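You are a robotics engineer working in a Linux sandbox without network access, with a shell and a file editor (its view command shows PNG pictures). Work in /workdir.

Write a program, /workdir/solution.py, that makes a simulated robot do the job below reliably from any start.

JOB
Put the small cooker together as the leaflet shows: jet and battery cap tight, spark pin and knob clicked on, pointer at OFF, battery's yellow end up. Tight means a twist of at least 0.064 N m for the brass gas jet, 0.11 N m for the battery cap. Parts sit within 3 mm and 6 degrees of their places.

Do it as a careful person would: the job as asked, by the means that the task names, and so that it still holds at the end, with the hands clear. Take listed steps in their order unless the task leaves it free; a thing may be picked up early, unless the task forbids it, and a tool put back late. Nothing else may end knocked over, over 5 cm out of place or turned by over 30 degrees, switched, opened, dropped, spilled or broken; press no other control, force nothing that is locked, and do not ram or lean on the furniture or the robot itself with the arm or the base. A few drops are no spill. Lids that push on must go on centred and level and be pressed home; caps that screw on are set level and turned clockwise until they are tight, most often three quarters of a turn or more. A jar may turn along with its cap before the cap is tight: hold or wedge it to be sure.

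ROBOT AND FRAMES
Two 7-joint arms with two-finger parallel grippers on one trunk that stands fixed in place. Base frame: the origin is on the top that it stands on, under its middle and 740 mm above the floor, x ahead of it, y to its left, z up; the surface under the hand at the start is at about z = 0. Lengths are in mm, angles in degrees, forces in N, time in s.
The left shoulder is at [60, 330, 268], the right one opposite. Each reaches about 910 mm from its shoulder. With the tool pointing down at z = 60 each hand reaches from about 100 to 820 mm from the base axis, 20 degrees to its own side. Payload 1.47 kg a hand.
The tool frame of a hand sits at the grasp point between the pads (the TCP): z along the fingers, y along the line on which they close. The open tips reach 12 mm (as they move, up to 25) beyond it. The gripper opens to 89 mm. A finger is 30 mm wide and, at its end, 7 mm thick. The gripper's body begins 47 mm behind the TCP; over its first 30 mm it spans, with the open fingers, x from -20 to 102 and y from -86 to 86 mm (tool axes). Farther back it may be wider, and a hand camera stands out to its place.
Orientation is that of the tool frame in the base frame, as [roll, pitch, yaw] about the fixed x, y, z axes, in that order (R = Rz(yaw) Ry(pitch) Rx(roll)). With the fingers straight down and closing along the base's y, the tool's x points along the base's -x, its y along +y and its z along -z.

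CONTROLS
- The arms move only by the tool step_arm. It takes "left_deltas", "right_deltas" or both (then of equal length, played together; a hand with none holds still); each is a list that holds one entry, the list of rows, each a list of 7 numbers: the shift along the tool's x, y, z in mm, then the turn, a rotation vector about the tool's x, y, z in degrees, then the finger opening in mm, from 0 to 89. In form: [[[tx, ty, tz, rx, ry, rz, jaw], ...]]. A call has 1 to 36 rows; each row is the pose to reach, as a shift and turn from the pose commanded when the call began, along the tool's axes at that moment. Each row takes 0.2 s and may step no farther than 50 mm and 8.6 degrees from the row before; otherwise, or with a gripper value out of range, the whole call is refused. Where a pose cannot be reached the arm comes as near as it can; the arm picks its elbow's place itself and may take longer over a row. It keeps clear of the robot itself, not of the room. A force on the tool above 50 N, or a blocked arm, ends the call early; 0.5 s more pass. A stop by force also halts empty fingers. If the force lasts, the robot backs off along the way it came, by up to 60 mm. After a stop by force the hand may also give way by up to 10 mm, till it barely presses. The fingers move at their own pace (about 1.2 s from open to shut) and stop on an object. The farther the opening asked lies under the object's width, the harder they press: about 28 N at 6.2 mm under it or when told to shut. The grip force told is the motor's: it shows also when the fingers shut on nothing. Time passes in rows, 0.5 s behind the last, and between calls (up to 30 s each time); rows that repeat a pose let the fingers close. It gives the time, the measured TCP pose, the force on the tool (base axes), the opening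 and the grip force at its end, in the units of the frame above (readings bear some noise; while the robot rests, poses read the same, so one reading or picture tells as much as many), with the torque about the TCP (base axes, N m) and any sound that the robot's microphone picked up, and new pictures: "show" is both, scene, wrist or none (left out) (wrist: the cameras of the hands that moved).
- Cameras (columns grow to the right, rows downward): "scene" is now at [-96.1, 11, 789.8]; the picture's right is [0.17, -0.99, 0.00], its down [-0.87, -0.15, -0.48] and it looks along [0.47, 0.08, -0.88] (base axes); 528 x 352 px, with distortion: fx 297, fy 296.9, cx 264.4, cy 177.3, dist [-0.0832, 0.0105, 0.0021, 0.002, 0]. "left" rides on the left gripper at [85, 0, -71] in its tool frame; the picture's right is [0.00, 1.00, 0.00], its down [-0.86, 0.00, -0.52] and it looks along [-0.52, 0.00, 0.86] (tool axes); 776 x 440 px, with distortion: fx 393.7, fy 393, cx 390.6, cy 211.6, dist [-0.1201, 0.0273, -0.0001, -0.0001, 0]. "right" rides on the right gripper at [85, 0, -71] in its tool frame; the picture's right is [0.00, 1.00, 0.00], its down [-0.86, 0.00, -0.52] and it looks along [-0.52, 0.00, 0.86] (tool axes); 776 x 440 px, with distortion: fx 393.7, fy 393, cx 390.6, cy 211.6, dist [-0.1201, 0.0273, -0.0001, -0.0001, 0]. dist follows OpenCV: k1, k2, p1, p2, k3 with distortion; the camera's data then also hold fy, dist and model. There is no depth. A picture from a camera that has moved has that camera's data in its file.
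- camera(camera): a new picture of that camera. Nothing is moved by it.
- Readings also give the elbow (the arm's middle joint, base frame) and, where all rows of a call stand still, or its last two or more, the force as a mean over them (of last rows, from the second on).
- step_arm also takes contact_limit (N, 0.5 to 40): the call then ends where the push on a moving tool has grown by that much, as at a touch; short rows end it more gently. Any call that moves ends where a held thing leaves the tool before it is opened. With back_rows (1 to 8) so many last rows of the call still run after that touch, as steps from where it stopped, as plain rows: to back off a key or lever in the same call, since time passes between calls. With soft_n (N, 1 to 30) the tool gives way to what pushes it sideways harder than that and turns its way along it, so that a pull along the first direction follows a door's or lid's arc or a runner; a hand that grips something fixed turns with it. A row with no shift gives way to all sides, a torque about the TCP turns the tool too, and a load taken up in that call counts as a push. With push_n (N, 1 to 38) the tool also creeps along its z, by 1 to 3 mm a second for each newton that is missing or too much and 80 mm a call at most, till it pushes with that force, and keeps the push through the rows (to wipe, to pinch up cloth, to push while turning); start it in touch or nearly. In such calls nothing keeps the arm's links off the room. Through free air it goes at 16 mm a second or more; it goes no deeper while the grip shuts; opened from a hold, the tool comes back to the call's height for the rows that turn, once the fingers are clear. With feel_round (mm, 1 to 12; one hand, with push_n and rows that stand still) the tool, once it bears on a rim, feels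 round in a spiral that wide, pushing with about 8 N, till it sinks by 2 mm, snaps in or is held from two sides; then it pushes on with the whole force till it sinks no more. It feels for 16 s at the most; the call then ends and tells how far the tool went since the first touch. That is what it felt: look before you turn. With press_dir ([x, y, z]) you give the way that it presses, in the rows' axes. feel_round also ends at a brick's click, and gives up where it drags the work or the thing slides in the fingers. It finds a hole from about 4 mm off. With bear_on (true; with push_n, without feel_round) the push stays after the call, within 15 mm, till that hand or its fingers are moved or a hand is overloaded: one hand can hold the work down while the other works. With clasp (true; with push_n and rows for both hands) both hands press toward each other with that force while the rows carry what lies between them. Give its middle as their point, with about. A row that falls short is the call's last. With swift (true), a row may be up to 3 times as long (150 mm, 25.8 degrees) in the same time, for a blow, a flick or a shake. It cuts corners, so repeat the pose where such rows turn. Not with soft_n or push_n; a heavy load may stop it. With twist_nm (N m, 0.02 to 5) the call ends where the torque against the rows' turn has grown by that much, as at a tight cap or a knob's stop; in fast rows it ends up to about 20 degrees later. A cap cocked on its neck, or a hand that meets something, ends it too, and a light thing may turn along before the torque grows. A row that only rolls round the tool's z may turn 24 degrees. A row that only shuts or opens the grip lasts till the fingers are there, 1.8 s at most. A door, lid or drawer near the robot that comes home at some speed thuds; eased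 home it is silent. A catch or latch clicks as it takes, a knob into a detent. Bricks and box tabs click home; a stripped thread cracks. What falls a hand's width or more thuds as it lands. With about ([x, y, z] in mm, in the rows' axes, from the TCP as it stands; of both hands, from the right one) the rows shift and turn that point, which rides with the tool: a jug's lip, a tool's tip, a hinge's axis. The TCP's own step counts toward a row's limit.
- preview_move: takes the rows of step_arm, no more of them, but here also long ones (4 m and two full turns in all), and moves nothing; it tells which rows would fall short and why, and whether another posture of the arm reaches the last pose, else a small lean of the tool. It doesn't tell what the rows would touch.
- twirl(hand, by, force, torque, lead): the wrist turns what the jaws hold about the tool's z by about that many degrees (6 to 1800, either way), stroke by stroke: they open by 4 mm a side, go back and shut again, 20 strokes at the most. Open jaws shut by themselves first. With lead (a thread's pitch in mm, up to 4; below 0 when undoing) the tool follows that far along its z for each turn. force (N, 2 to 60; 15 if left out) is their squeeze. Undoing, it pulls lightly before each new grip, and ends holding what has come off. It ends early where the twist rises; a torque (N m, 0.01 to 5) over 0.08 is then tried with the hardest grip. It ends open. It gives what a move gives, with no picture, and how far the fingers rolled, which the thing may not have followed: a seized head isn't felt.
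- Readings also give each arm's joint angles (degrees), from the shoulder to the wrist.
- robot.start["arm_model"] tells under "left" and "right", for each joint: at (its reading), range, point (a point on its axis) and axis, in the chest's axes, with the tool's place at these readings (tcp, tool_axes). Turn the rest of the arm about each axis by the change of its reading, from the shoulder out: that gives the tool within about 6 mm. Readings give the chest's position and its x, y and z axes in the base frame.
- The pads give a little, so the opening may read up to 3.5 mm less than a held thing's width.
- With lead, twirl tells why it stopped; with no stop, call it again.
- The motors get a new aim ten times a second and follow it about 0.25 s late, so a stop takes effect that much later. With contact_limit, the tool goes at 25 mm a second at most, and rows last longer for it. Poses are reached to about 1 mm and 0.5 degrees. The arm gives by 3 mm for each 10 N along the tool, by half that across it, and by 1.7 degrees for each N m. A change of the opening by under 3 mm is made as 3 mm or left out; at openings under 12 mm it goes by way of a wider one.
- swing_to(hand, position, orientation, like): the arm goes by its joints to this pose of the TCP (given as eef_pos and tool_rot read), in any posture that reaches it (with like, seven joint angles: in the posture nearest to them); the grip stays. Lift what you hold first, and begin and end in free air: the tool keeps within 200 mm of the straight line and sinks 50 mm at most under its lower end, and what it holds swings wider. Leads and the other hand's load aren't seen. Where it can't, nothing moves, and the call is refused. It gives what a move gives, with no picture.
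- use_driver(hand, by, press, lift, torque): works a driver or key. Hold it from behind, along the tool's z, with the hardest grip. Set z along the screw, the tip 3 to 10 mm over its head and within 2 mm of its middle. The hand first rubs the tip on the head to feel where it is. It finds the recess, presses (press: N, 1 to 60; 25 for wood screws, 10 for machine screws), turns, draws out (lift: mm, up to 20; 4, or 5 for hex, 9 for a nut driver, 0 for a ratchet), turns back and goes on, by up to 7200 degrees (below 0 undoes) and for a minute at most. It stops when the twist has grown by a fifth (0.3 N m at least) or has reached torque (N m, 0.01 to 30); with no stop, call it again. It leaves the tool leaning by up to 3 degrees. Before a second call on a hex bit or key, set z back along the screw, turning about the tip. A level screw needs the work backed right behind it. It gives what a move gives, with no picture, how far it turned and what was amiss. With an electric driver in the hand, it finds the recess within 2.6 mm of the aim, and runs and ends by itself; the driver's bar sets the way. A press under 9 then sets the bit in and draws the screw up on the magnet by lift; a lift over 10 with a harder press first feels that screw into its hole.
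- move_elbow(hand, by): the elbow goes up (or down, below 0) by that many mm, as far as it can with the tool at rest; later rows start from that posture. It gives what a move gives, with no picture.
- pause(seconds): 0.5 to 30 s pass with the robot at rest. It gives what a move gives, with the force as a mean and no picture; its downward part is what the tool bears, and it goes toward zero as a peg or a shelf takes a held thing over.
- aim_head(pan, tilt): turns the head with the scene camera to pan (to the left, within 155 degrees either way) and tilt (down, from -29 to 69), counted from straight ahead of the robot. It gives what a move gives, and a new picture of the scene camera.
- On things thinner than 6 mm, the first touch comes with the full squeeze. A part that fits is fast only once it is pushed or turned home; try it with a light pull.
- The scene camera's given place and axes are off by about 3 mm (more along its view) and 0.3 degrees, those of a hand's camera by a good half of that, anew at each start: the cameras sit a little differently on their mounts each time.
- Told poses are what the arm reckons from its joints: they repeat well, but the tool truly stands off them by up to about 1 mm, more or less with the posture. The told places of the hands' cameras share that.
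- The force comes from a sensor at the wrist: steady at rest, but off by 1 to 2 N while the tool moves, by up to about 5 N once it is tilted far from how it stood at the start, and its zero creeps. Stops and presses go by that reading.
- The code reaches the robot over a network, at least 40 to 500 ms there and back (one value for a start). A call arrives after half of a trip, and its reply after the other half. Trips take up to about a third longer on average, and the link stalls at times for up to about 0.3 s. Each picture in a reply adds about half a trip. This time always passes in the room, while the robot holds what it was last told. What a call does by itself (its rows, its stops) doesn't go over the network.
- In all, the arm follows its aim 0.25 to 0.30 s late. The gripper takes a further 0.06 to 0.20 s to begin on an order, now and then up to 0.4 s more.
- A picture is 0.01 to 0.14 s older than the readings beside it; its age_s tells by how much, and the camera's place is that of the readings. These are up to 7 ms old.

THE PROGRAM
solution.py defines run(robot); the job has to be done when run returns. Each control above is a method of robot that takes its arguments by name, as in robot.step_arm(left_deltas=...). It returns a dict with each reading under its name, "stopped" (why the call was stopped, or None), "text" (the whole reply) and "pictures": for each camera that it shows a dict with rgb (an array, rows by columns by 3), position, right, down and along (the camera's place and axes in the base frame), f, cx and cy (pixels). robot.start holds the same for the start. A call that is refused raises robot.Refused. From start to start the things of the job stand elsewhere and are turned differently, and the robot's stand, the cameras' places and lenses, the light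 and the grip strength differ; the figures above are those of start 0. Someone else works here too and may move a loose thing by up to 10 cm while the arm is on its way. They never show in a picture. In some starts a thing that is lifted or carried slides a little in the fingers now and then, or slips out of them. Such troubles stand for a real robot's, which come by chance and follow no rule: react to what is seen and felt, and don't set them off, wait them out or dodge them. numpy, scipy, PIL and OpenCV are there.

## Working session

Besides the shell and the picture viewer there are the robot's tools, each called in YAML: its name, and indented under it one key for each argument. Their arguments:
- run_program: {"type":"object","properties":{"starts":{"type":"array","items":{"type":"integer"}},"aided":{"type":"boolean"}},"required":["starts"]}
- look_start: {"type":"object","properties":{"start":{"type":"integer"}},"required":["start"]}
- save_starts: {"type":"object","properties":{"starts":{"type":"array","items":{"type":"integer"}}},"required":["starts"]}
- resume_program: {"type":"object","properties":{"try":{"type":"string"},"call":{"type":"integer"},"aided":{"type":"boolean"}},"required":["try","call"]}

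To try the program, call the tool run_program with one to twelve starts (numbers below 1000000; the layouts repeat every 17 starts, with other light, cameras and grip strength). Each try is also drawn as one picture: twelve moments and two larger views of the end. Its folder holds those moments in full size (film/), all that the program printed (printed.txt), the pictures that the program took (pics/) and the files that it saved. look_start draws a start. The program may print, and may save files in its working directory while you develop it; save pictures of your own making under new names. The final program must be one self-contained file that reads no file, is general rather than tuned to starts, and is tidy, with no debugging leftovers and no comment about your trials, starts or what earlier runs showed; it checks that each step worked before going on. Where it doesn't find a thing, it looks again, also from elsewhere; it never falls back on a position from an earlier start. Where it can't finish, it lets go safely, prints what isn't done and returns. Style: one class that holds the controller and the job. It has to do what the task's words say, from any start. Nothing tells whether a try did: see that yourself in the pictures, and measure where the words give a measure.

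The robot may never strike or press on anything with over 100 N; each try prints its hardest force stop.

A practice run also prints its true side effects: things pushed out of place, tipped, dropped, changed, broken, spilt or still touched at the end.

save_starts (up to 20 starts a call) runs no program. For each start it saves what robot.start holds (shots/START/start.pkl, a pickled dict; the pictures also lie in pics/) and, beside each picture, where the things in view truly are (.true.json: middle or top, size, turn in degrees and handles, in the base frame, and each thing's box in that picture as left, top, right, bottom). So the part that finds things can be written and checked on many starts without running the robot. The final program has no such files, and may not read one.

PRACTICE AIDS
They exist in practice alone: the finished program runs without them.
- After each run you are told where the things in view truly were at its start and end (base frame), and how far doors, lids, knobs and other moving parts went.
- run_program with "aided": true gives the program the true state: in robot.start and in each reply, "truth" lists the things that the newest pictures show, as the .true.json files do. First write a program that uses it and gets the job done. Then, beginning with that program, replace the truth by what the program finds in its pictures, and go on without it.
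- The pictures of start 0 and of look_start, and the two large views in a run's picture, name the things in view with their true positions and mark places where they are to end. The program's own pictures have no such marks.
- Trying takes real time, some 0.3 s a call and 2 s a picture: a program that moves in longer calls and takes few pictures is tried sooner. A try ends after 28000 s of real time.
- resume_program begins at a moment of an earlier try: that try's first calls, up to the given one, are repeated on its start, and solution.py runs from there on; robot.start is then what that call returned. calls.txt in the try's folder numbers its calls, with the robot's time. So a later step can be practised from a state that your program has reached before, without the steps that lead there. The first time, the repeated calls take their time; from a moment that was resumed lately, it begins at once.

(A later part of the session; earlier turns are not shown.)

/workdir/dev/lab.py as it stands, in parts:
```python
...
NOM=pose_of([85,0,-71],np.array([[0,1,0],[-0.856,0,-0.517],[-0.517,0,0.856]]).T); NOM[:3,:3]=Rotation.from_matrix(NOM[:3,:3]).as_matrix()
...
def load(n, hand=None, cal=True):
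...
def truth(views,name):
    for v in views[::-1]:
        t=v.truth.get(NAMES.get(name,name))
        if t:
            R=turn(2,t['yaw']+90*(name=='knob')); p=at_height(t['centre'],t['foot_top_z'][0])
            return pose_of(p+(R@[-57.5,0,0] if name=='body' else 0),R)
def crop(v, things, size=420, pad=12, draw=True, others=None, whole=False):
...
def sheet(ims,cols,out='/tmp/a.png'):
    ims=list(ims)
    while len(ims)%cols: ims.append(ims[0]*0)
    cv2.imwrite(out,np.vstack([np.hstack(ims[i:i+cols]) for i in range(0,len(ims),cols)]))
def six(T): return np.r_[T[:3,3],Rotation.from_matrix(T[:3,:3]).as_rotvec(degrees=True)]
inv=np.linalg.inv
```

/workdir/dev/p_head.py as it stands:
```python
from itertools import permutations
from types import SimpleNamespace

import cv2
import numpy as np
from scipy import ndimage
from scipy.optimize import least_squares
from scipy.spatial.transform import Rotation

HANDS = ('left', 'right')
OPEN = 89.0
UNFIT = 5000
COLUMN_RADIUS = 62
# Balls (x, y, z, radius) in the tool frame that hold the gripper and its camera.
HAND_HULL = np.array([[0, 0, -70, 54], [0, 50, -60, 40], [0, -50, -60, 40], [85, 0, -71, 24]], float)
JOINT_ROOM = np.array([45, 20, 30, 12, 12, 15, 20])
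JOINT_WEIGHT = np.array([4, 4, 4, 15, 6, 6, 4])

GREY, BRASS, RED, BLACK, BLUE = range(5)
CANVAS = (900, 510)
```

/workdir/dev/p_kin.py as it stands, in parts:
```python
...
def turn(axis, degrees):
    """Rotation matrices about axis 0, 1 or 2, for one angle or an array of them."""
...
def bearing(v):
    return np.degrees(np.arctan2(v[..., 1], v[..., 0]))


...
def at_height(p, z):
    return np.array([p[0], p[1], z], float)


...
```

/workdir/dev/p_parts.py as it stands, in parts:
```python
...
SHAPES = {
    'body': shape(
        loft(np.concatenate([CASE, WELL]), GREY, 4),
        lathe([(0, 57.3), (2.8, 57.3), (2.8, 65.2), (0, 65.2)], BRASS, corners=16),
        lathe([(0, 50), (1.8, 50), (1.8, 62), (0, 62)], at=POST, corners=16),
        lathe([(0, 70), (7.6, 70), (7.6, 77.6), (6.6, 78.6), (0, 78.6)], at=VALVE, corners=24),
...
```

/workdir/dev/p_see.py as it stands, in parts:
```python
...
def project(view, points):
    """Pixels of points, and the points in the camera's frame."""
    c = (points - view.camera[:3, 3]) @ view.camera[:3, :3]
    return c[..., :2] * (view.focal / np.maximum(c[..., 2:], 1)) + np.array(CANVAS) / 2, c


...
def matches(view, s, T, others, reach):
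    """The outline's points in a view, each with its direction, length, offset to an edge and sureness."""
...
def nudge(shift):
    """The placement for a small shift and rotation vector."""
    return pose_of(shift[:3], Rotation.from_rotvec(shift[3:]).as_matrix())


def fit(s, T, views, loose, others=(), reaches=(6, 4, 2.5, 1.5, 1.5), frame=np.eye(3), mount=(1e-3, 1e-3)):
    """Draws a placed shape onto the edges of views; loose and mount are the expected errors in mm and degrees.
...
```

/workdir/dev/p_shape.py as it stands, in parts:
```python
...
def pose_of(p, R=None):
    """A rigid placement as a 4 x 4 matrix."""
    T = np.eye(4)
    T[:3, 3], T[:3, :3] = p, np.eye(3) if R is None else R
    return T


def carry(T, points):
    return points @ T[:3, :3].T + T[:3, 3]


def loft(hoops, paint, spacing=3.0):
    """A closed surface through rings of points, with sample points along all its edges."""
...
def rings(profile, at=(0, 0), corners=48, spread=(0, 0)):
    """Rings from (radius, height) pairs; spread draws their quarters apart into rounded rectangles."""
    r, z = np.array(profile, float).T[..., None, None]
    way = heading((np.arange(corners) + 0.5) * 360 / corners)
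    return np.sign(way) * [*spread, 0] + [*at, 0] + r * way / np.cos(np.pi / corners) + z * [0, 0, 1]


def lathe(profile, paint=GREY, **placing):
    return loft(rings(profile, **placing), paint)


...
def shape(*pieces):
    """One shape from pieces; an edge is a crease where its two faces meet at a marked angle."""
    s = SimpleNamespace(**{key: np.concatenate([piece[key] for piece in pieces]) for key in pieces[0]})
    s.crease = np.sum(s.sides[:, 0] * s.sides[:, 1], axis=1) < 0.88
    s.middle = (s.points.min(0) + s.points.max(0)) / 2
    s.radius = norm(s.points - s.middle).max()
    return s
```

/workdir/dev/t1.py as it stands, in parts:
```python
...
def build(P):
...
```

View /tmp/a.png

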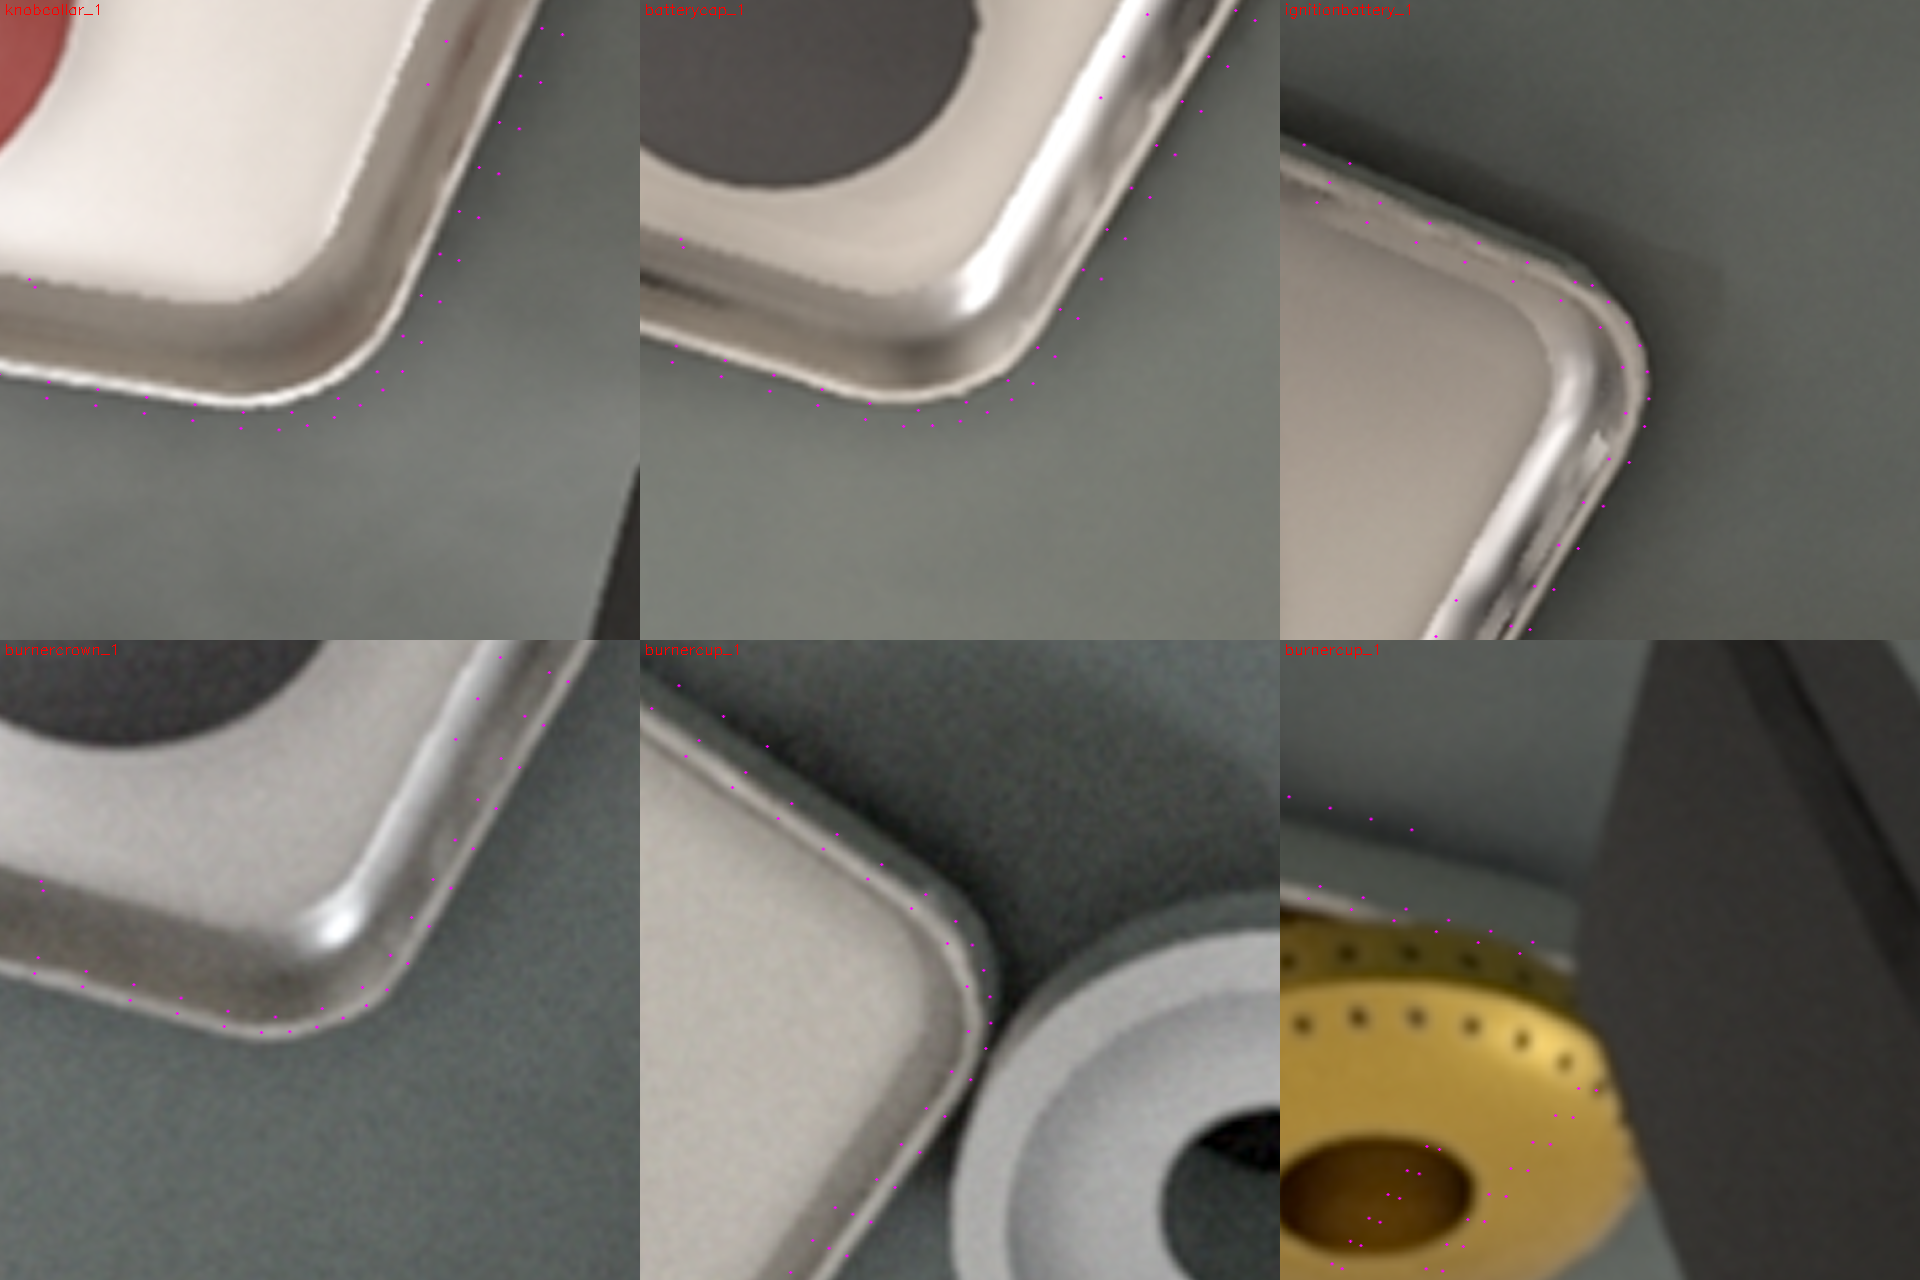

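```bash
cd /workdir/dev && cat >> lab.py <<'E'
from scipy.spatial import cKDTree
def dimfit(build,P,groups,loose,mount=(1e-3,1e-3),reaches=(3,2,1.5,1.5,1.5),sd=2,others=lambda g:()):
    """groups: list of dict(views,T)"""
    P=dict(P); P0=dict(P); keys=list(P); nk=len(keys); NS=lambda P:build(SimpleNamespace(**P))
    for g in groups: g.setdefault('T0',g['T']); g.setdefault('cams',[v.camera.copy() for v in g['views']]); g['x']=np.zeros(12+3*len(g['views']))
    for reach in reaches:
        s=NS(P); ds=[]
        for k in keys:
            s2=NS({**P,k:P[k]+1e-3})
            if len(s2.points)!=len(s.points): s2=NS({**P,k:P[k]-1e-3}); sg=-1
            else: sg=1
            ds.append(sg*(s2.points-s.points)*1e3 if len(s2.points)==len(s.points) else np.clip(sg*(s2.points[cKDTree(s2.points).query(s.points)[1]]-s.points)*1e3,-1,1))
        ds=np.array(ds); tree=cKDTree(s.points); blocks=[]
        for g in groups:
            x=g['x']; T=g['T']=pose_of(g['T0'][:3,3])@nudge(x[:6])@pose_of(np.zeros(3),g['T0'][:3,:3]); R=[];O=[];W=[]
            for k,view in enumerate(g['views']):
                view.camera=pose_of(-x[12+3*k:15+3*k])@g['cams'][k]@nudge(x[6:12])
                pts,ac,ln,off,sure=matches(view,s,T,others(g),reach); c=project(view,pts)[1]
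                near=np.c_[ac,-np.sum(ac*c[:,:2],1)/c[:,2]]*view.focal/c[:,2:]; far=near@view.camera[:3,:3].T
                row=np.zeros((len(c),nk+len(x))); i=tree.query(carry(inv(T),pts))[1]
                row[:,:nk]=np.einsum('knj,nj->nk',ds[:,i],far@T[:3,:3]); row[:,nk:nk+12]=np.c_[far,np.cross(pts-T[:3,3],far),-near,np.cross(near,c)]; row[:,nk+12+3*k:nk+15+3*k]=far
                R.append(row);O.append(off);W.append(sure**2*np.minimum(ln,8)/12)
            lo=g.get('loose',loose); sp=np.r_[lo[:3],np.radians(lo[3:]),[mount[0]]*3,[np.radians(mount[1])]*3,[0.25]*3*len(g['views'])]
            blocks.append([np.vstack(R),np.concatenate(O),np.concatenate(W),sp,x,np.zeros(nk+len(x))])
        for scale in np.array([1,.6,.4,.3,.3])*reach:
            H=np.eye(nk)/sd**2; b=-np.array([P[k]-P0[k] for k in keys])/sd**2; keep=[]
            for R,O,W,sp,x,step in blocks:
                w=W/(scale**2+(O-R@step)**2); A=R.T*w@R; c=R.T@(w*O); D=np.linalg.inv(A[nk:,nk:]+np.diag(sp**-2)); e=c[nk:]-x/sp**2
                H+=A[:nk,:nk]-A[:nk,nk:]@D@A[nk:,:nk]; b+=c[:nk]-A[:nk,nk:]@D@e; keep.append((D,e,A[nk:,:nk]))
            dp=np.linalg.solve(H,b)
            for B,(D,e,A) in zip(blocks,keep): B[5]=np.r_[dp,D@(e-A@dp)]
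        for k,d in zip(keys,dp): P[k]+=d
        for B in blocks: B[4]+=B[5][nk:]
    print(' '.join('%s=%.2f(%.2f)'%(k,P[k],e) for k,e in zip(keys,np.sqrt(np.diag(inv(H))))))
    return P,NS(P)
def blank(c,r,z0,z1):
    s=shape(lathe([(0,z0),(r,z0),(r,z1),(0,z1)],at=c)); s.crease[:]=False; s.sides[:]=0; s.quads=s.quads[:1]*0; s.normals=s.normals[:1]; return s
E
cat > t9.py <<'E'
from lab import *
def body(p): return shape(loft(np.concatenate([rings([(0,p.bz),(9,p.bz),(9,p.ez),(p.er,70)],at=(p.bx,0),spread=(p.sx,p.sy)),
      rings([(p.ro,70),(p.ro,p.rz),(p.ri,p.rz),(p.ri,p.fz),(p.br,p.fz),(p.br,p.bt-1),(p.br-1,p.bt),(0,p.bt)])]),GREY,4),
    lathe([(0, p.bt), (p.sr, p.bt), (p.sr, p.st), (0, p.st)], BRASS, corners=16),
    lathe([(0, p.fz), (p.pr, p.fz), (p.pr, p.pt), (0, p.pt)], at=(p.px, p.py), corners=16),
    lathe([(0, 70), (p.vr, 70), (p.vr, p.vt-1),(p.vr-1,p.vt), (0, p.vt)], at=(p.vx, p.vy), corners=24),
    lathe([(0, p.vt), (p.kr, p.vt), (p.kr, p.kt),(0, p.kt)], BRASS, at=(p.vx, p.vy), corners=16),
    lathe([(p.ni, 70), (p.no, 70), (p.no, p.nt), (p.ni, p.nt)], BLACK, at=(p.nx, p.ny), corners=32))
P=dict(bz=8,ez=66,er=7,bx=45,sx=135.5,sy=95.5,ro=46.5,rz=76.6,ri=44.9,fz=50,br=10,bt=57.3,sr=2.8,st=65.2,pr=1.8,pt=62,px=0,py=37.1,vr=7.6,vt=78.6,vx=140,vy=-52.4,kr=2.8,kt=90,ni=7.7,no=11.1,nt=76.4,nx=140,ny=55)
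G=[]
for run in ['023_start0']+['024_start%d'%s for s in (5,6,7,8,11,13)]:
    for h in HANDS:
        vs=[load(run+'/cal_%s_%d'%(h,k),h) for k in range(7)]
        if run[:3]=='023' and h=='right': vs+=[load(run+'/%s_%d'%(n,k),h) for n in ('valve','neck') for k in range(3)]
        T=fit(SHAPES['body'],truth(vs,'body'),vs,[5,5,.5,.2,.2,2])[0]
        for v in vs: v.camera=v.tool@pose_of((inv(v.tool)@v.camera)[:3,3],NOM[:3,:3]@turn(0,-0.07)); v.pic=None
        G.append(dict(views=vs,T=pose_of(at_height(T[:3,3],0),turn(2,bearing(T[:3,0]))),tag=(run,h)))
P,s=dimfit(body,P,G,[3,3,.5,.1,.1,2],mount=(2.5,0.2),reaches=(4,3,2,1.5,1.5,1.5))
for g in G: print(g['tag'],g['x'][:3],np.degrees(g['x'][3:6]),g['x'][6:9],np.degrees(g['x'][9:12]),g['x'][12:].reshape(-1,3).std(0))
ims=[]
for g in G[2:8]: ims.append(crop(g['views'][1],[(blank((0,0),45,60,80),g['T']),(s,g['T'])],640))
sheet(ims,3)
E
python t9.py
```

```text
bz=9.83(0.60) ez=64.36(0.13) er=6.59(0.03) bx=44.76(0.03) sx=135.71(0.07) sy=95.76(0.05) ro=44.81(0.02) rz=77.83(0.03) ri=44.81(0.02) fz=51.92(0.04) br=10.16(0.01) bt=58.74(0.04) sr=2.81(0.02) st=68.36(0.09) pr=1.47(0.03) pt=63.48(0.14) px=-0.29(0.04) py=37.03(0.04) vr=7.64(0.02) vt=79.58(0.05) vx=140.24(0.07) vy=-52.05(0.03) kr=2.75(0.02) kt=90.74(0.06) ni=7.68(0.02) no=11.00(0.02) nt=77.47(0.03) nx=140.19(0.06) ny=54.99(0.03)
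('023_start0', 'left') [ 0.08 -0.06 -0.  ] [ 0.04 -0.1  -0.05] [0.12 0.7  0.08] [-0.    0.07  0.04] [0.23 0.11 0.12]
('023_start0', 'right') [-0.23 -0.23 -0.49] [ 0.   -0.11  0.14] [0.06 0.94 0.27] [ 0.01  0.2  -0.07] [0.17 0.19 0.17]
('024_start5', 'left') [-0.07 -0.02 -0.01] [ 0.18 -0.1  -0.01] [0.53 0.69 0.07] [-0.17 -0.01 -0.01] [0.29 0.12 0.17]
('024_start5', 'right') [-0.19 -0.05 -0.02] [ 0.01 -0.13 -0.02] [0.15 0.79 0.02] [ 0.04 -0.05 -0.04] [0.14 0.13 0.19]
('024_start6', 'left') [-0.03  0.02 -0.01] [-0.06  0.09  0.03] [-0.1   0.66  0.17] [-0.22 -0.15 -0.08] [0.08 0.1  0.15]
('024_start6', 'right') [ 0.12  0.1  -0.02] [-0.19  0.07 -0.03] [0.41 1.04 0.03] [-0.11  0.16  0.09] [0.18 0.19 0.16]
('024_start7', 'left') [ 0.21  0.06 -0.02] [-0.01  0.04 -0.11] [-0.47  0.84  0.08] [-0.25  0.12  0.08] [0.21 0.13 0.13]
('024_start7', 'right') [ 0.11  0.03 -0.03] [ 0.    0.05 -0.01] [-0.21  1.08 -0.04] [0.12 0.03 0.04] [0.09 0.13 0.18]
('024_start8', 'left') [-0.09 -0.08 -0.01] [-0.03 -0.05 -0.09] [0.08 0.9  0.12] [-0.06 -0.04 -0.02] [0.15 0.28 0.17]
('024_start8', 'right') [-0.07 -0.04 -0.  ] [-0.02 -0.05  0.01] [0.08 0.92 0.07] [-0.12  0.06  0.04] [0.14 0.14 0.08]
('024_start11', 'left') [ 0.01 -0.14 -0.03] [-0.07 -0.07 -0.01] [ 0.    0.85 -0.18] [-0.07  0.07  0.04] [0.17 0.1  0.19]
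('024_start11', 'right') [-0.05  0.03 -0.02] [-0.06 -0.02 -0.03] [ 0.17  1.01 -0.09] [-0.14  0.03  0.02] [0.18 0.07 0.1 ]
('024_start13', 'left') [ 0.09 -0.01 -0.01] [ 0.05  0.09 -0.12] [-0.2   1.07  0.16] [ 0.2  -0.05 -0.03] [0.12 0.14 0.13]
('024_start13', 'right') [ 0.1   0.06 -0.04] [ 0.02  0.01 -0.04] [-0.27  1.37  0.06] [-0.3  -0.13 -0.07] [0.13 0.13 0.17]
```

View /tmp/a.png

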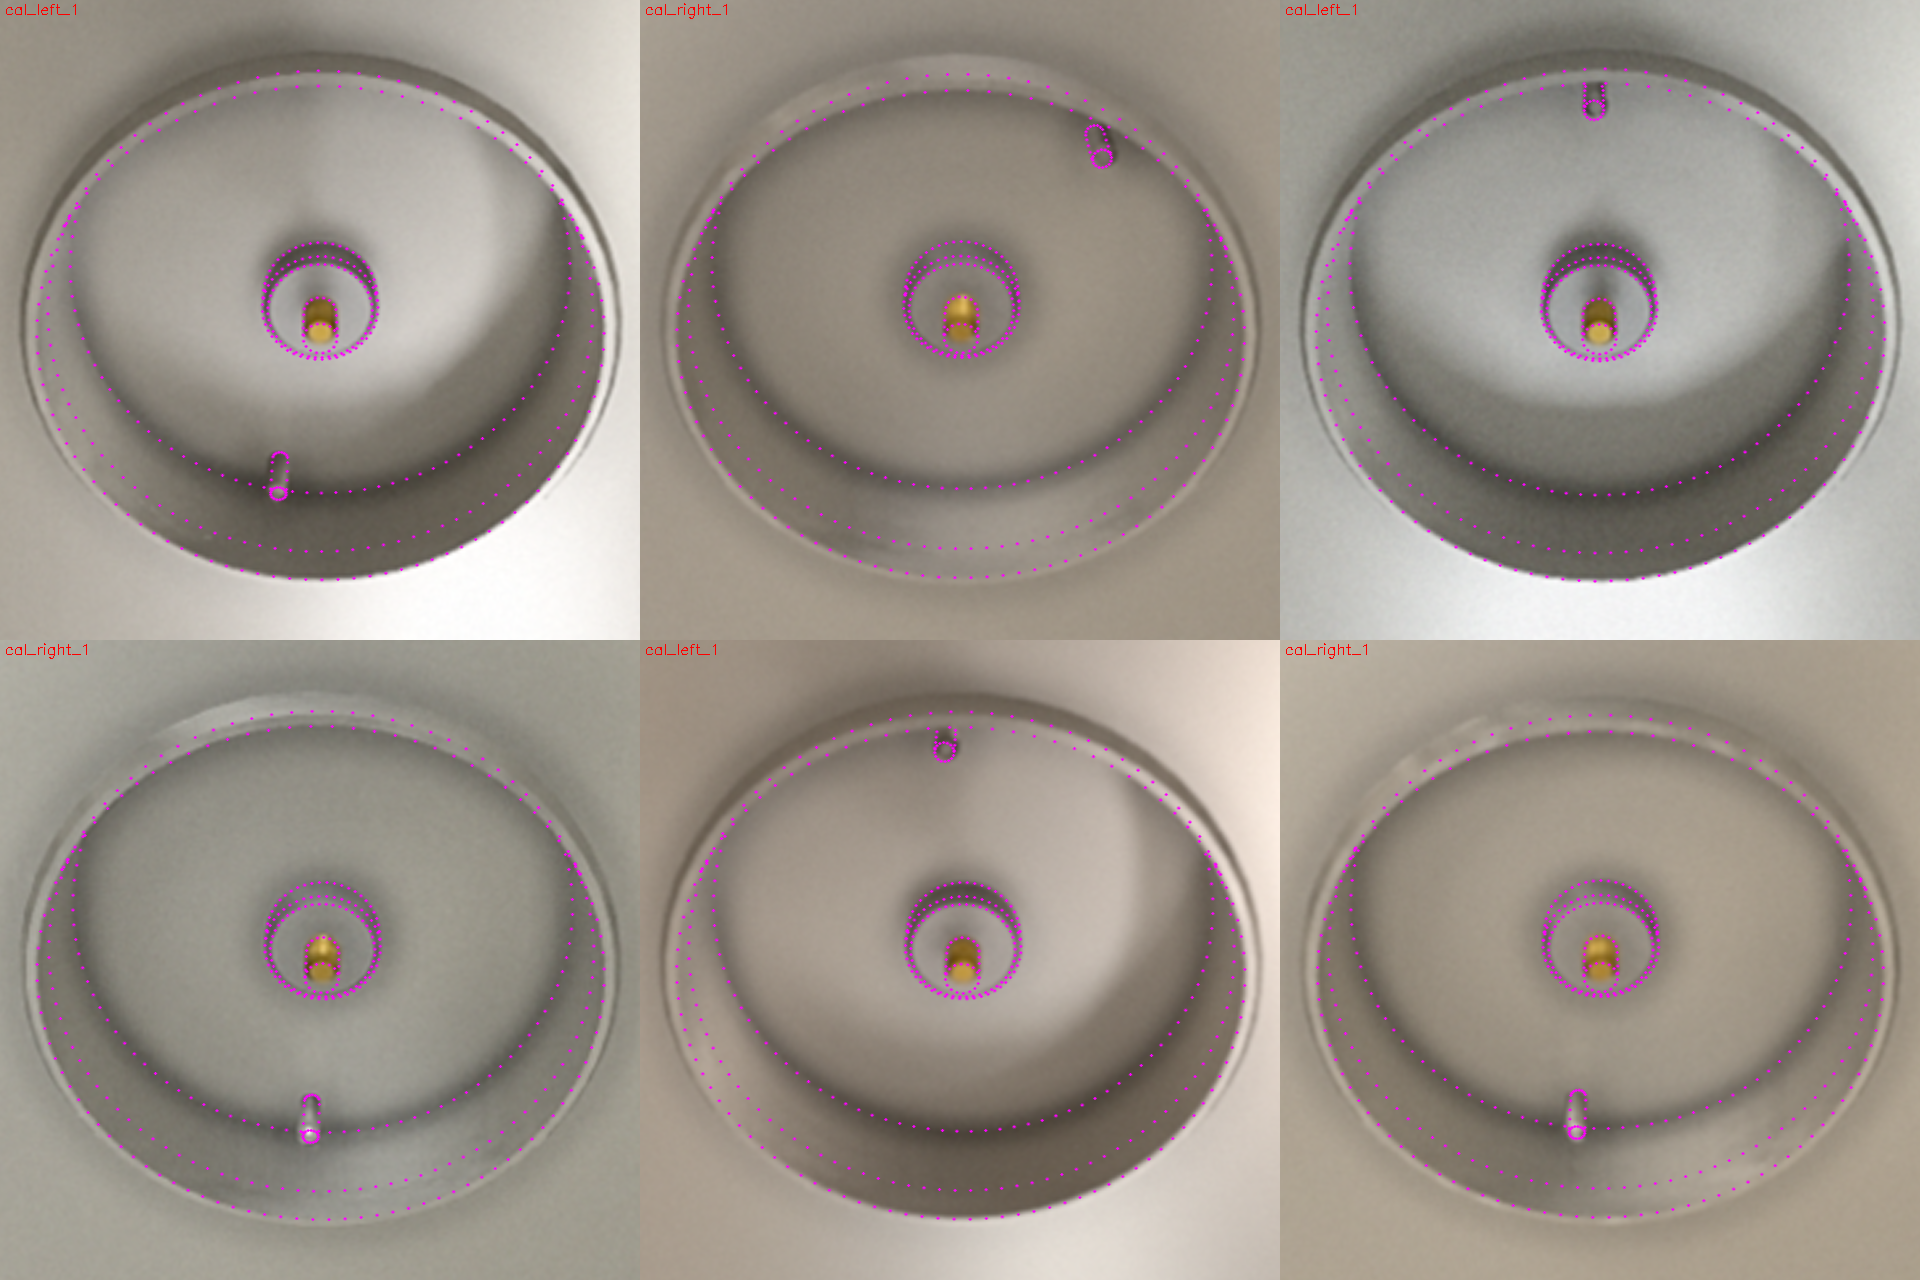

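```bash
cd /workdir/dev && python - <<'E'
s=open('t9.py').read()
s=s.replace("P,s=dimfit(body,P,G,[3,3,.5,.1,.1,2],mount=(2.5,0.2),reaches=(4,3,2,1.5,1.5,1.5))","""P.update(ez=64.5,er=6.6,bx=45,sx=135.7,sy=95.7,vy=-52,ro=46.8,ri=44.6)
P,s=dimfit(body,P,G,[3,3,.3,.1,.1,2],mount=(2.5,0.2),reaches=(4,3,2,1.5,1.5,1.5,1.5,1.5,1.5),hold=3)""")
s=s.replace("sheet(ims,3)","""ims=ims[:3]
g=G[1]
for k,c in ((0,(0,0)),(7,(140,-52)),(8,(140,-52)),(9,(140,-52)),(10,(140,55)),(11,(140,55))): ims.append(crop(g['views'][k],[(blank(c,12,60 if k==0 else 70,60 if k==0 else 86),g['T']),(s,g['T'])],640))
sheet(ims,3)""")
open('t9.py','w').write(s)
s=open('lab.py').read()
s=s.replace("sd=2,others=lambda g:()):","sd=2,others=lambda g:(),hold=0):").replace("    for reach in reaches:\n        s=NS(P)","    sd0=sd\n    for it,reach in enumerate(reaches):\n        sd=1e-4 if it<hold else sd0\n        s=NS(P)")
open('lab.py','w').write(s)
E
python t9.py
```

```text
bz=10.19(0.69) ez=64.89(0.15) er=7.21(0.04) bx=44.83(0.03) sx=135.65(0.07) sy=95.68(0.05) ro=46.31(0.02) rz=78.71(0.03) ri=44.71(0.02) fz=52.88(0.04) br=10.14(0.01) bt=59.67(0.04) sr=2.85(0.02) st=65.96(0.08) pr=1.81(0.03) pt=63.66(0.12) px=-0.00(0.03) py=37.19(0.04) vr=7.83(0.02) vt=80.57(0.04) vx=139.75(0.07) vy=-51.86(0.03) kr=2.74(0.02) kt=91.79(0.05) ni=7.66(0.02) no=11.06(0.02) nt=78.40(0.03) nx=139.81(0.06) ny=54.88(0.03)
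('023_start0', 'left') [ 0.07 -0.04 -0.01] [ 0.04 -0.12 -0.06] [ 0.11  1.55 -0.43] [0.1  0.07 0.04] [0.18 0.09 0.15]
('023_start0', 'right') [-0.26 -0.36 -0.61] [ 0.   -0.08  0.12] [ 0.1   1.47 -0.03] [ 0.04  0.19 -0.07] [0.25 0.32 0.16]
('024_start5', 'left') [-0.12 -0.01 -0.01] [ 0.16 -0.09 -0.02] [ 0.63  1.51 -0.43] [-0.07 -0.04 -0.02] [0.25 0.11 0.21]
('024_start5', 'right') [-0.19 -0.04 -0.01] [ 0.03 -0.11 -0.05] [ 0.01  1.37 -0.19] [ 0.07 -0.02 -0.02] [0.13 0.15 0.09]
('024_start6', 'left') [-0.02  0.   -0.01] [-0.08  0.08  0.02] [-0.05  1.47 -0.23] [-0.13 -0.16 -0.1 ] [0.04 0.11 0.14]
('024_start6', 'right') [ 0.14  0.11 -0.02] [-0.19  0.06 -0.05] [ 0.42  1.88 -0.43] [-0.01  0.16  0.09] [0.2  0.17 0.16]
('024_start7', 'left') [ 0.14  0.06 -0.02] [-0.03  0.02 -0.11] [-0.51  1.7  -0.35] [-0.13  0.12  0.08] [0.12 0.12 0.14]
('024_start7', 'right') [ 0.08  0.07 -0.02] [-0.02  0.02 -0.02] [-0.2   1.97 -0.48] [0.22 0.02 0.02] [0.13 0.06 0.11]
('024_start8', 'left') [-0.04 -0.08 -0.01] [-0.04 -0.07 -0.12] [ 0.04  1.63 -0.31] [ 0.01 -0.03 -0.02] [0.13 0.25 0.13]
('024_start8', 'right') [-0.09 -0.03 -0.01] [-0.02 -0.02  0.  ] [ 0.13  1.6  -0.3 ] [-0.06  0.06  0.03] [0.16 0.09 0.11]
('024_start11', 'left') [ 0.04 -0.1  -0.02] [-0.06 -0.1  -0.04] [-0.02  1.7  -0.56] [0.02 0.08 0.04] [0.13 0.09 0.14]
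('024_start11', 'right') [-0.05  0.06 -0.02] [-0.07 -0.03 -0.03] [ 0.17  1.7  -0.5 ] [-0.09  0.04  0.02] [0.16 0.09 0.06]
('024_start13', 'left') [ 0.11 -0.01 -0.02] [ 0.03  0.06 -0.15] [-0.38  1.88 -0.27] [ 0.29 -0.01 -0.01] [0.1  0.07 0.07]
('024_start13', 'right') [ 0.1   0.08 -0.02] [ 0.   -0.01 -0.07] [-0.27  2.19 -0.37] [-0.21 -0.14 -0.06] [0.18 0.12 0.16]Traceback (most recent call last):
  File "/workdir/dev/t9.py", line 25, in <module>
    for k,c in ((0,(0,0)),(7,(140,-52)),(8,(140,-52)),(9,(140,-52)),(10,(140,55)),(11,(140,55))): ims.append(crop(g['views'][k],[(blank(c,12,60 if k==0 else 70,60 if k==0 else 86),g['T']),(s,g['T'])],640))
                                                                                                                                  ~~~~~^^^^^^^^^^^^^^^^^^^^^^^^^^^^^^^^^^^^^^^^^^^^
  File "/workdir/dev/lab.py", line 82, in blank
    s=shape(lathe([(0,z0),(r,z0),(r,z1),(0,z1)],at=c)); s.crease[:]=False; s.sides[:]=0; s.quads=s.quads[:1]*0; s.normals=s.normals[:1]; return s
  File "<string>", line 59, in shape
    return umr_minimum(a, axis, None, out, keepdims, initial, where)
ValueError: zero-size array to reduction operation minimum which has no identity
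```

View /tmp/a.png

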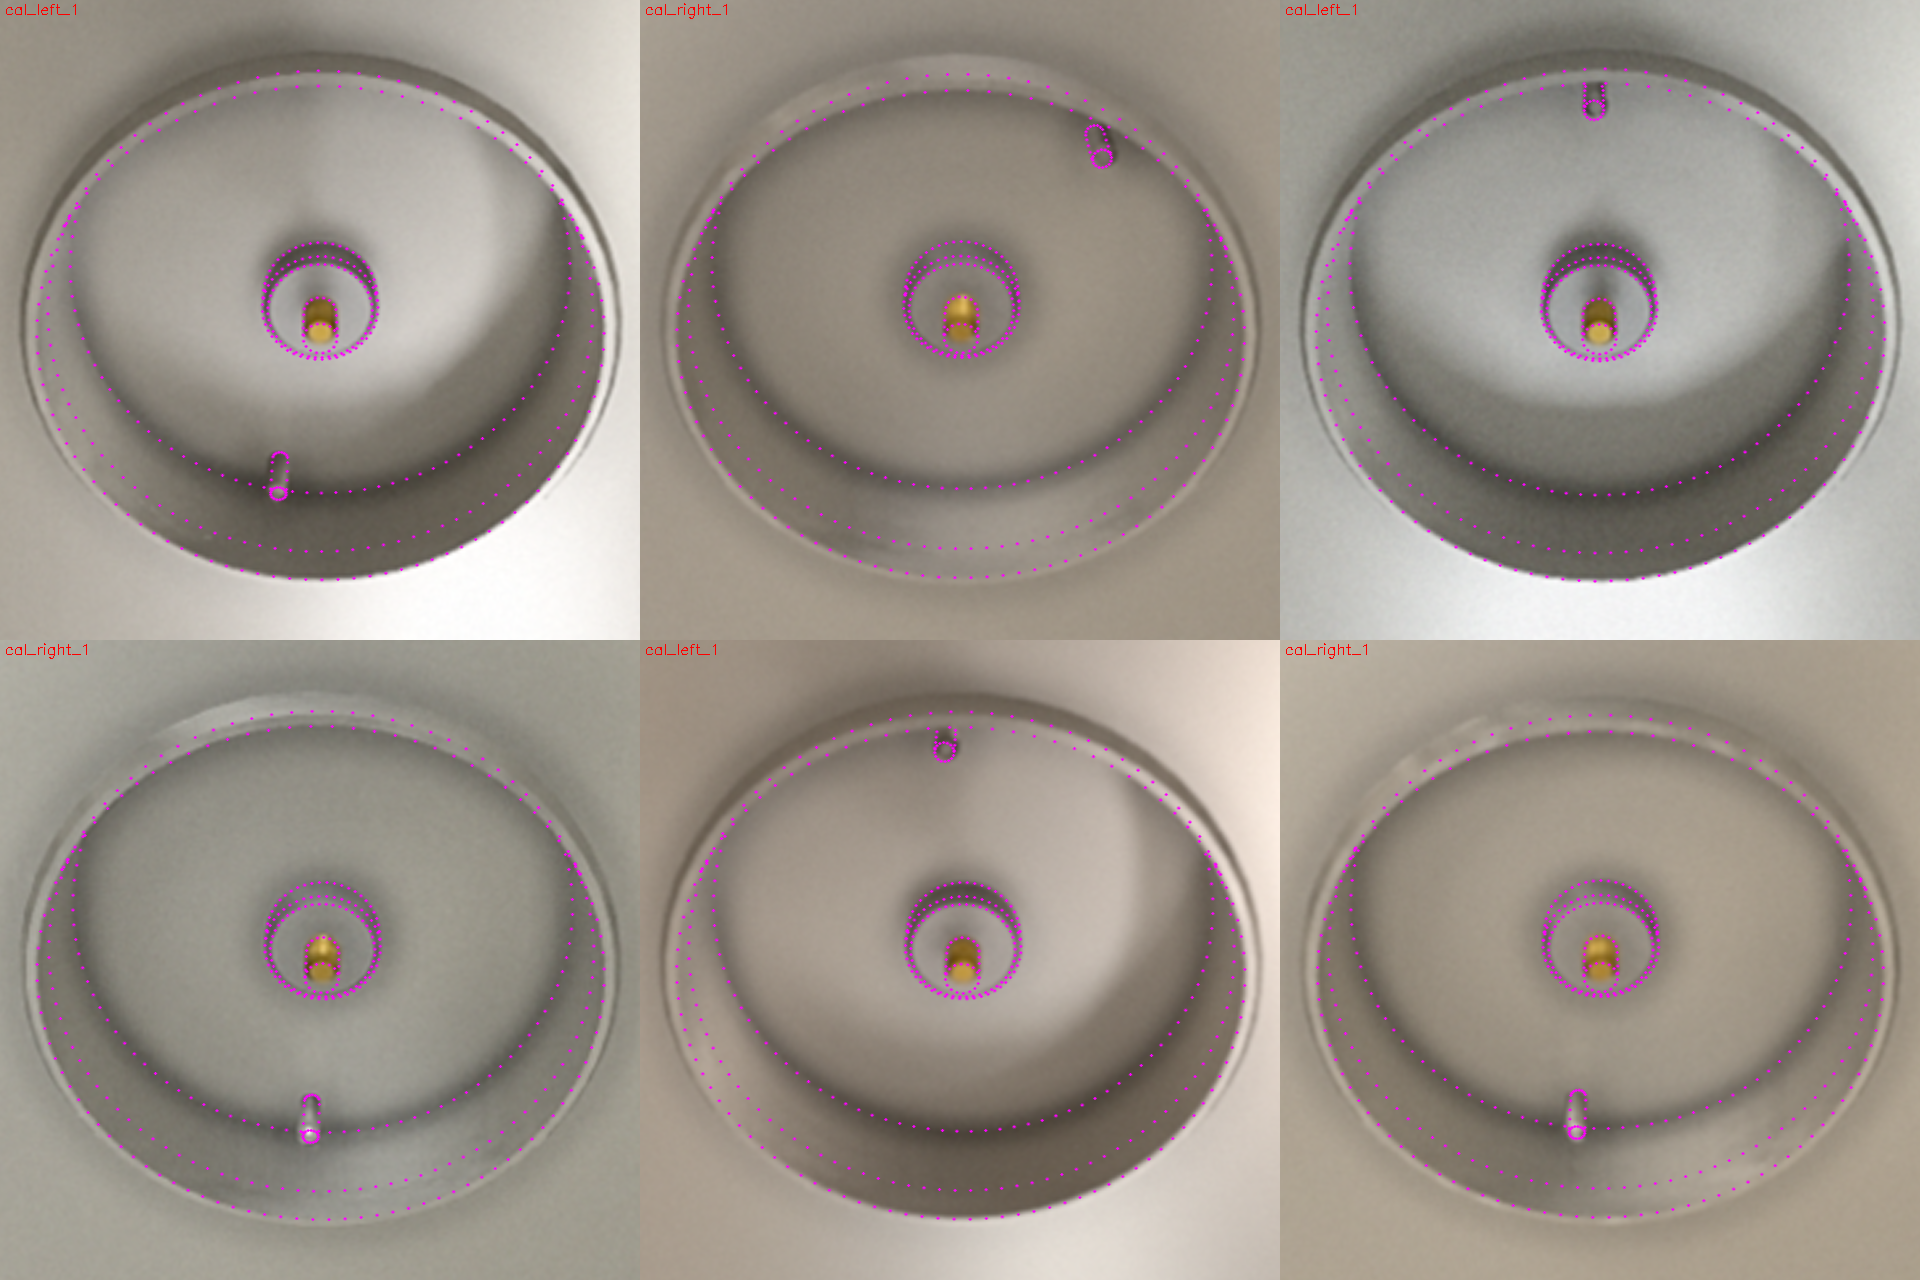

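```bash
cd /workdir/dev && cat > t9.py <<'E'
from lab import *
def body(p): return shape(loft(np.concatenate([rings([(0,10),(9,10),(9,p.ez),(p.er,p.dz)],at=(45,0),spread=(p.sx,p.sy)),
      rings([(p.rb,p.dz),(p.ro,p.rz),(p.ri,p.rz),(p.ri,p.fz),(p.br,p.fz),(p.br,57),(0,57)])]),GREY,4),
    lathe([(0, 57), (p.sr, 57), (p.sr, p.st), (0, p.st)], BRASS, corners=16),
    lathe([(0, p.fz), (p.pr, p.fz), (p.pr, p.pt), (0, p.pt)], at=(0, p.py), corners=16),
    lathe([(0, p.vb), (p.vr, p.vb), (p.vr, p.vt), (0, p.vt)], at=(p.vx, p.vy), corners=24),
    lathe([(0, p.vt), (p.kr, p.vt), (p.kr, p.kt),(0, p.kt)], BRASS, at=(p.vx, p.vy), corners=16),
    lathe([(p.ni, p.nb), (p.no, p.nb), (p.no, p.nt), (p.ni, p.nt)], BLACK, at=(p.nx, p.ny), corners=32))
P=dict(dz=70,vb=70,nb=70,ez=64.5,er=6.6,sx=135.7,sy=95.7,rb=47,ro=46.5,rz=76.3,ri=44.7,fz=50,br=10,sr=2.8,st=64,pr=1.8,pt=61.5,py=37.1,vr=7.7,vt=78,vx=140,vy=-52,kr=2.8,kt=89.5,ni=7.7,no=11.1,nt=76,nx=140,ny=55)
G=[]
for run in ['023_start0']+['024_start%d'%s for s in (5,6,7,8,11,13)]:
    for h in HANDS:
        vs=[load(run+'/cal_%s_%d'%(h,k),h) for k in range(7)]
        if run[:3]=='023' and h=='right': vs+=[load(run+'/%s_%d'%(n,k),h) for n in ('valve','neck') for k in range(3)]
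        T=fit(SHAPES['body'],truth(vs,'body'),vs,[5,5,.5,.2,.2,2])[0]
        for v in vs: v.camera=v.tool@pose_of((inv(v.tool)@v.camera)[:3,3],NOM[:3,:3]@turn(0,-0.07)); v.pic=None
        G.append(dict(views=vs,T=pose_of(at_height(T[:3,3],0),turn(2,bearing(T[:3,0]))),tag=(run,h)))
P,s=dimfit(body,P,G,[3,3,.3,.1,.1,2],mount=(2.5,0.2),reaches=(4,3,2,1.5,1.5,1.5,1.5,1.5,1.5),hold=3)
m=np.array([six(inv(NOM)@inv(g['views'][0].tool)@g['cams'][0]@nudge(g['x'][6:12])) for g in G]); print(m.mean(0),m.std(0)); print(G[1]['x'][:3])
ims=[]
for g in G[2:5]: ims.append(crop(g['views'][1],[(blank((0,0),45,60,80),g['T']),(s,g['T'])],640))
g=G[1]
for k,c in ((0,(0,0)),(7,(140,-52)),(8,(140,-52)),(9,(140,-52)),(10,(140,55)),(11,(140,55))): ims.append(crop(g['views'][k],[(blank(c,12,58 if k==0 else 70,60 if k==0 else 86),g['T']),(s,g['T'])],640))
sheet(ims,3)
E
python t9.py
```

```text
dz=65.75(0.05) vb=68.98(0.07) nb=69.26(0.05) ez=60.95(0.19) er=7.56(0.04) sx=135.86(0.05) sy=95.78(0.05) rb=47.32(0.02) ro=46.37(0.01) rz=74.90(0.05) ri=44.76(0.01) fz=48.52(0.05) br=9.91(0.01) sr=2.97(0.02) st=61.91(0.09) pr=1.79(0.03) pt=59.89(0.13) py=37.21(0.04) vr=7.96(0.02) vt=75.42(0.06) vx=139.85(0.05) vy=-51.90(0.03) kr=2.75(0.02) kt=88.03(0.06) ni=7.63(0.02) no=11.18(0.01) nt=74.66(0.05) nx=139.90(0.04) ny=54.91(0.02)
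[ 0.88 -0.89  1.14 -0.03  0.01  0.01] [1.38 1.36 2.87 0.13 0.09 0.05]
[-0.37 -0.2   0.39]
```

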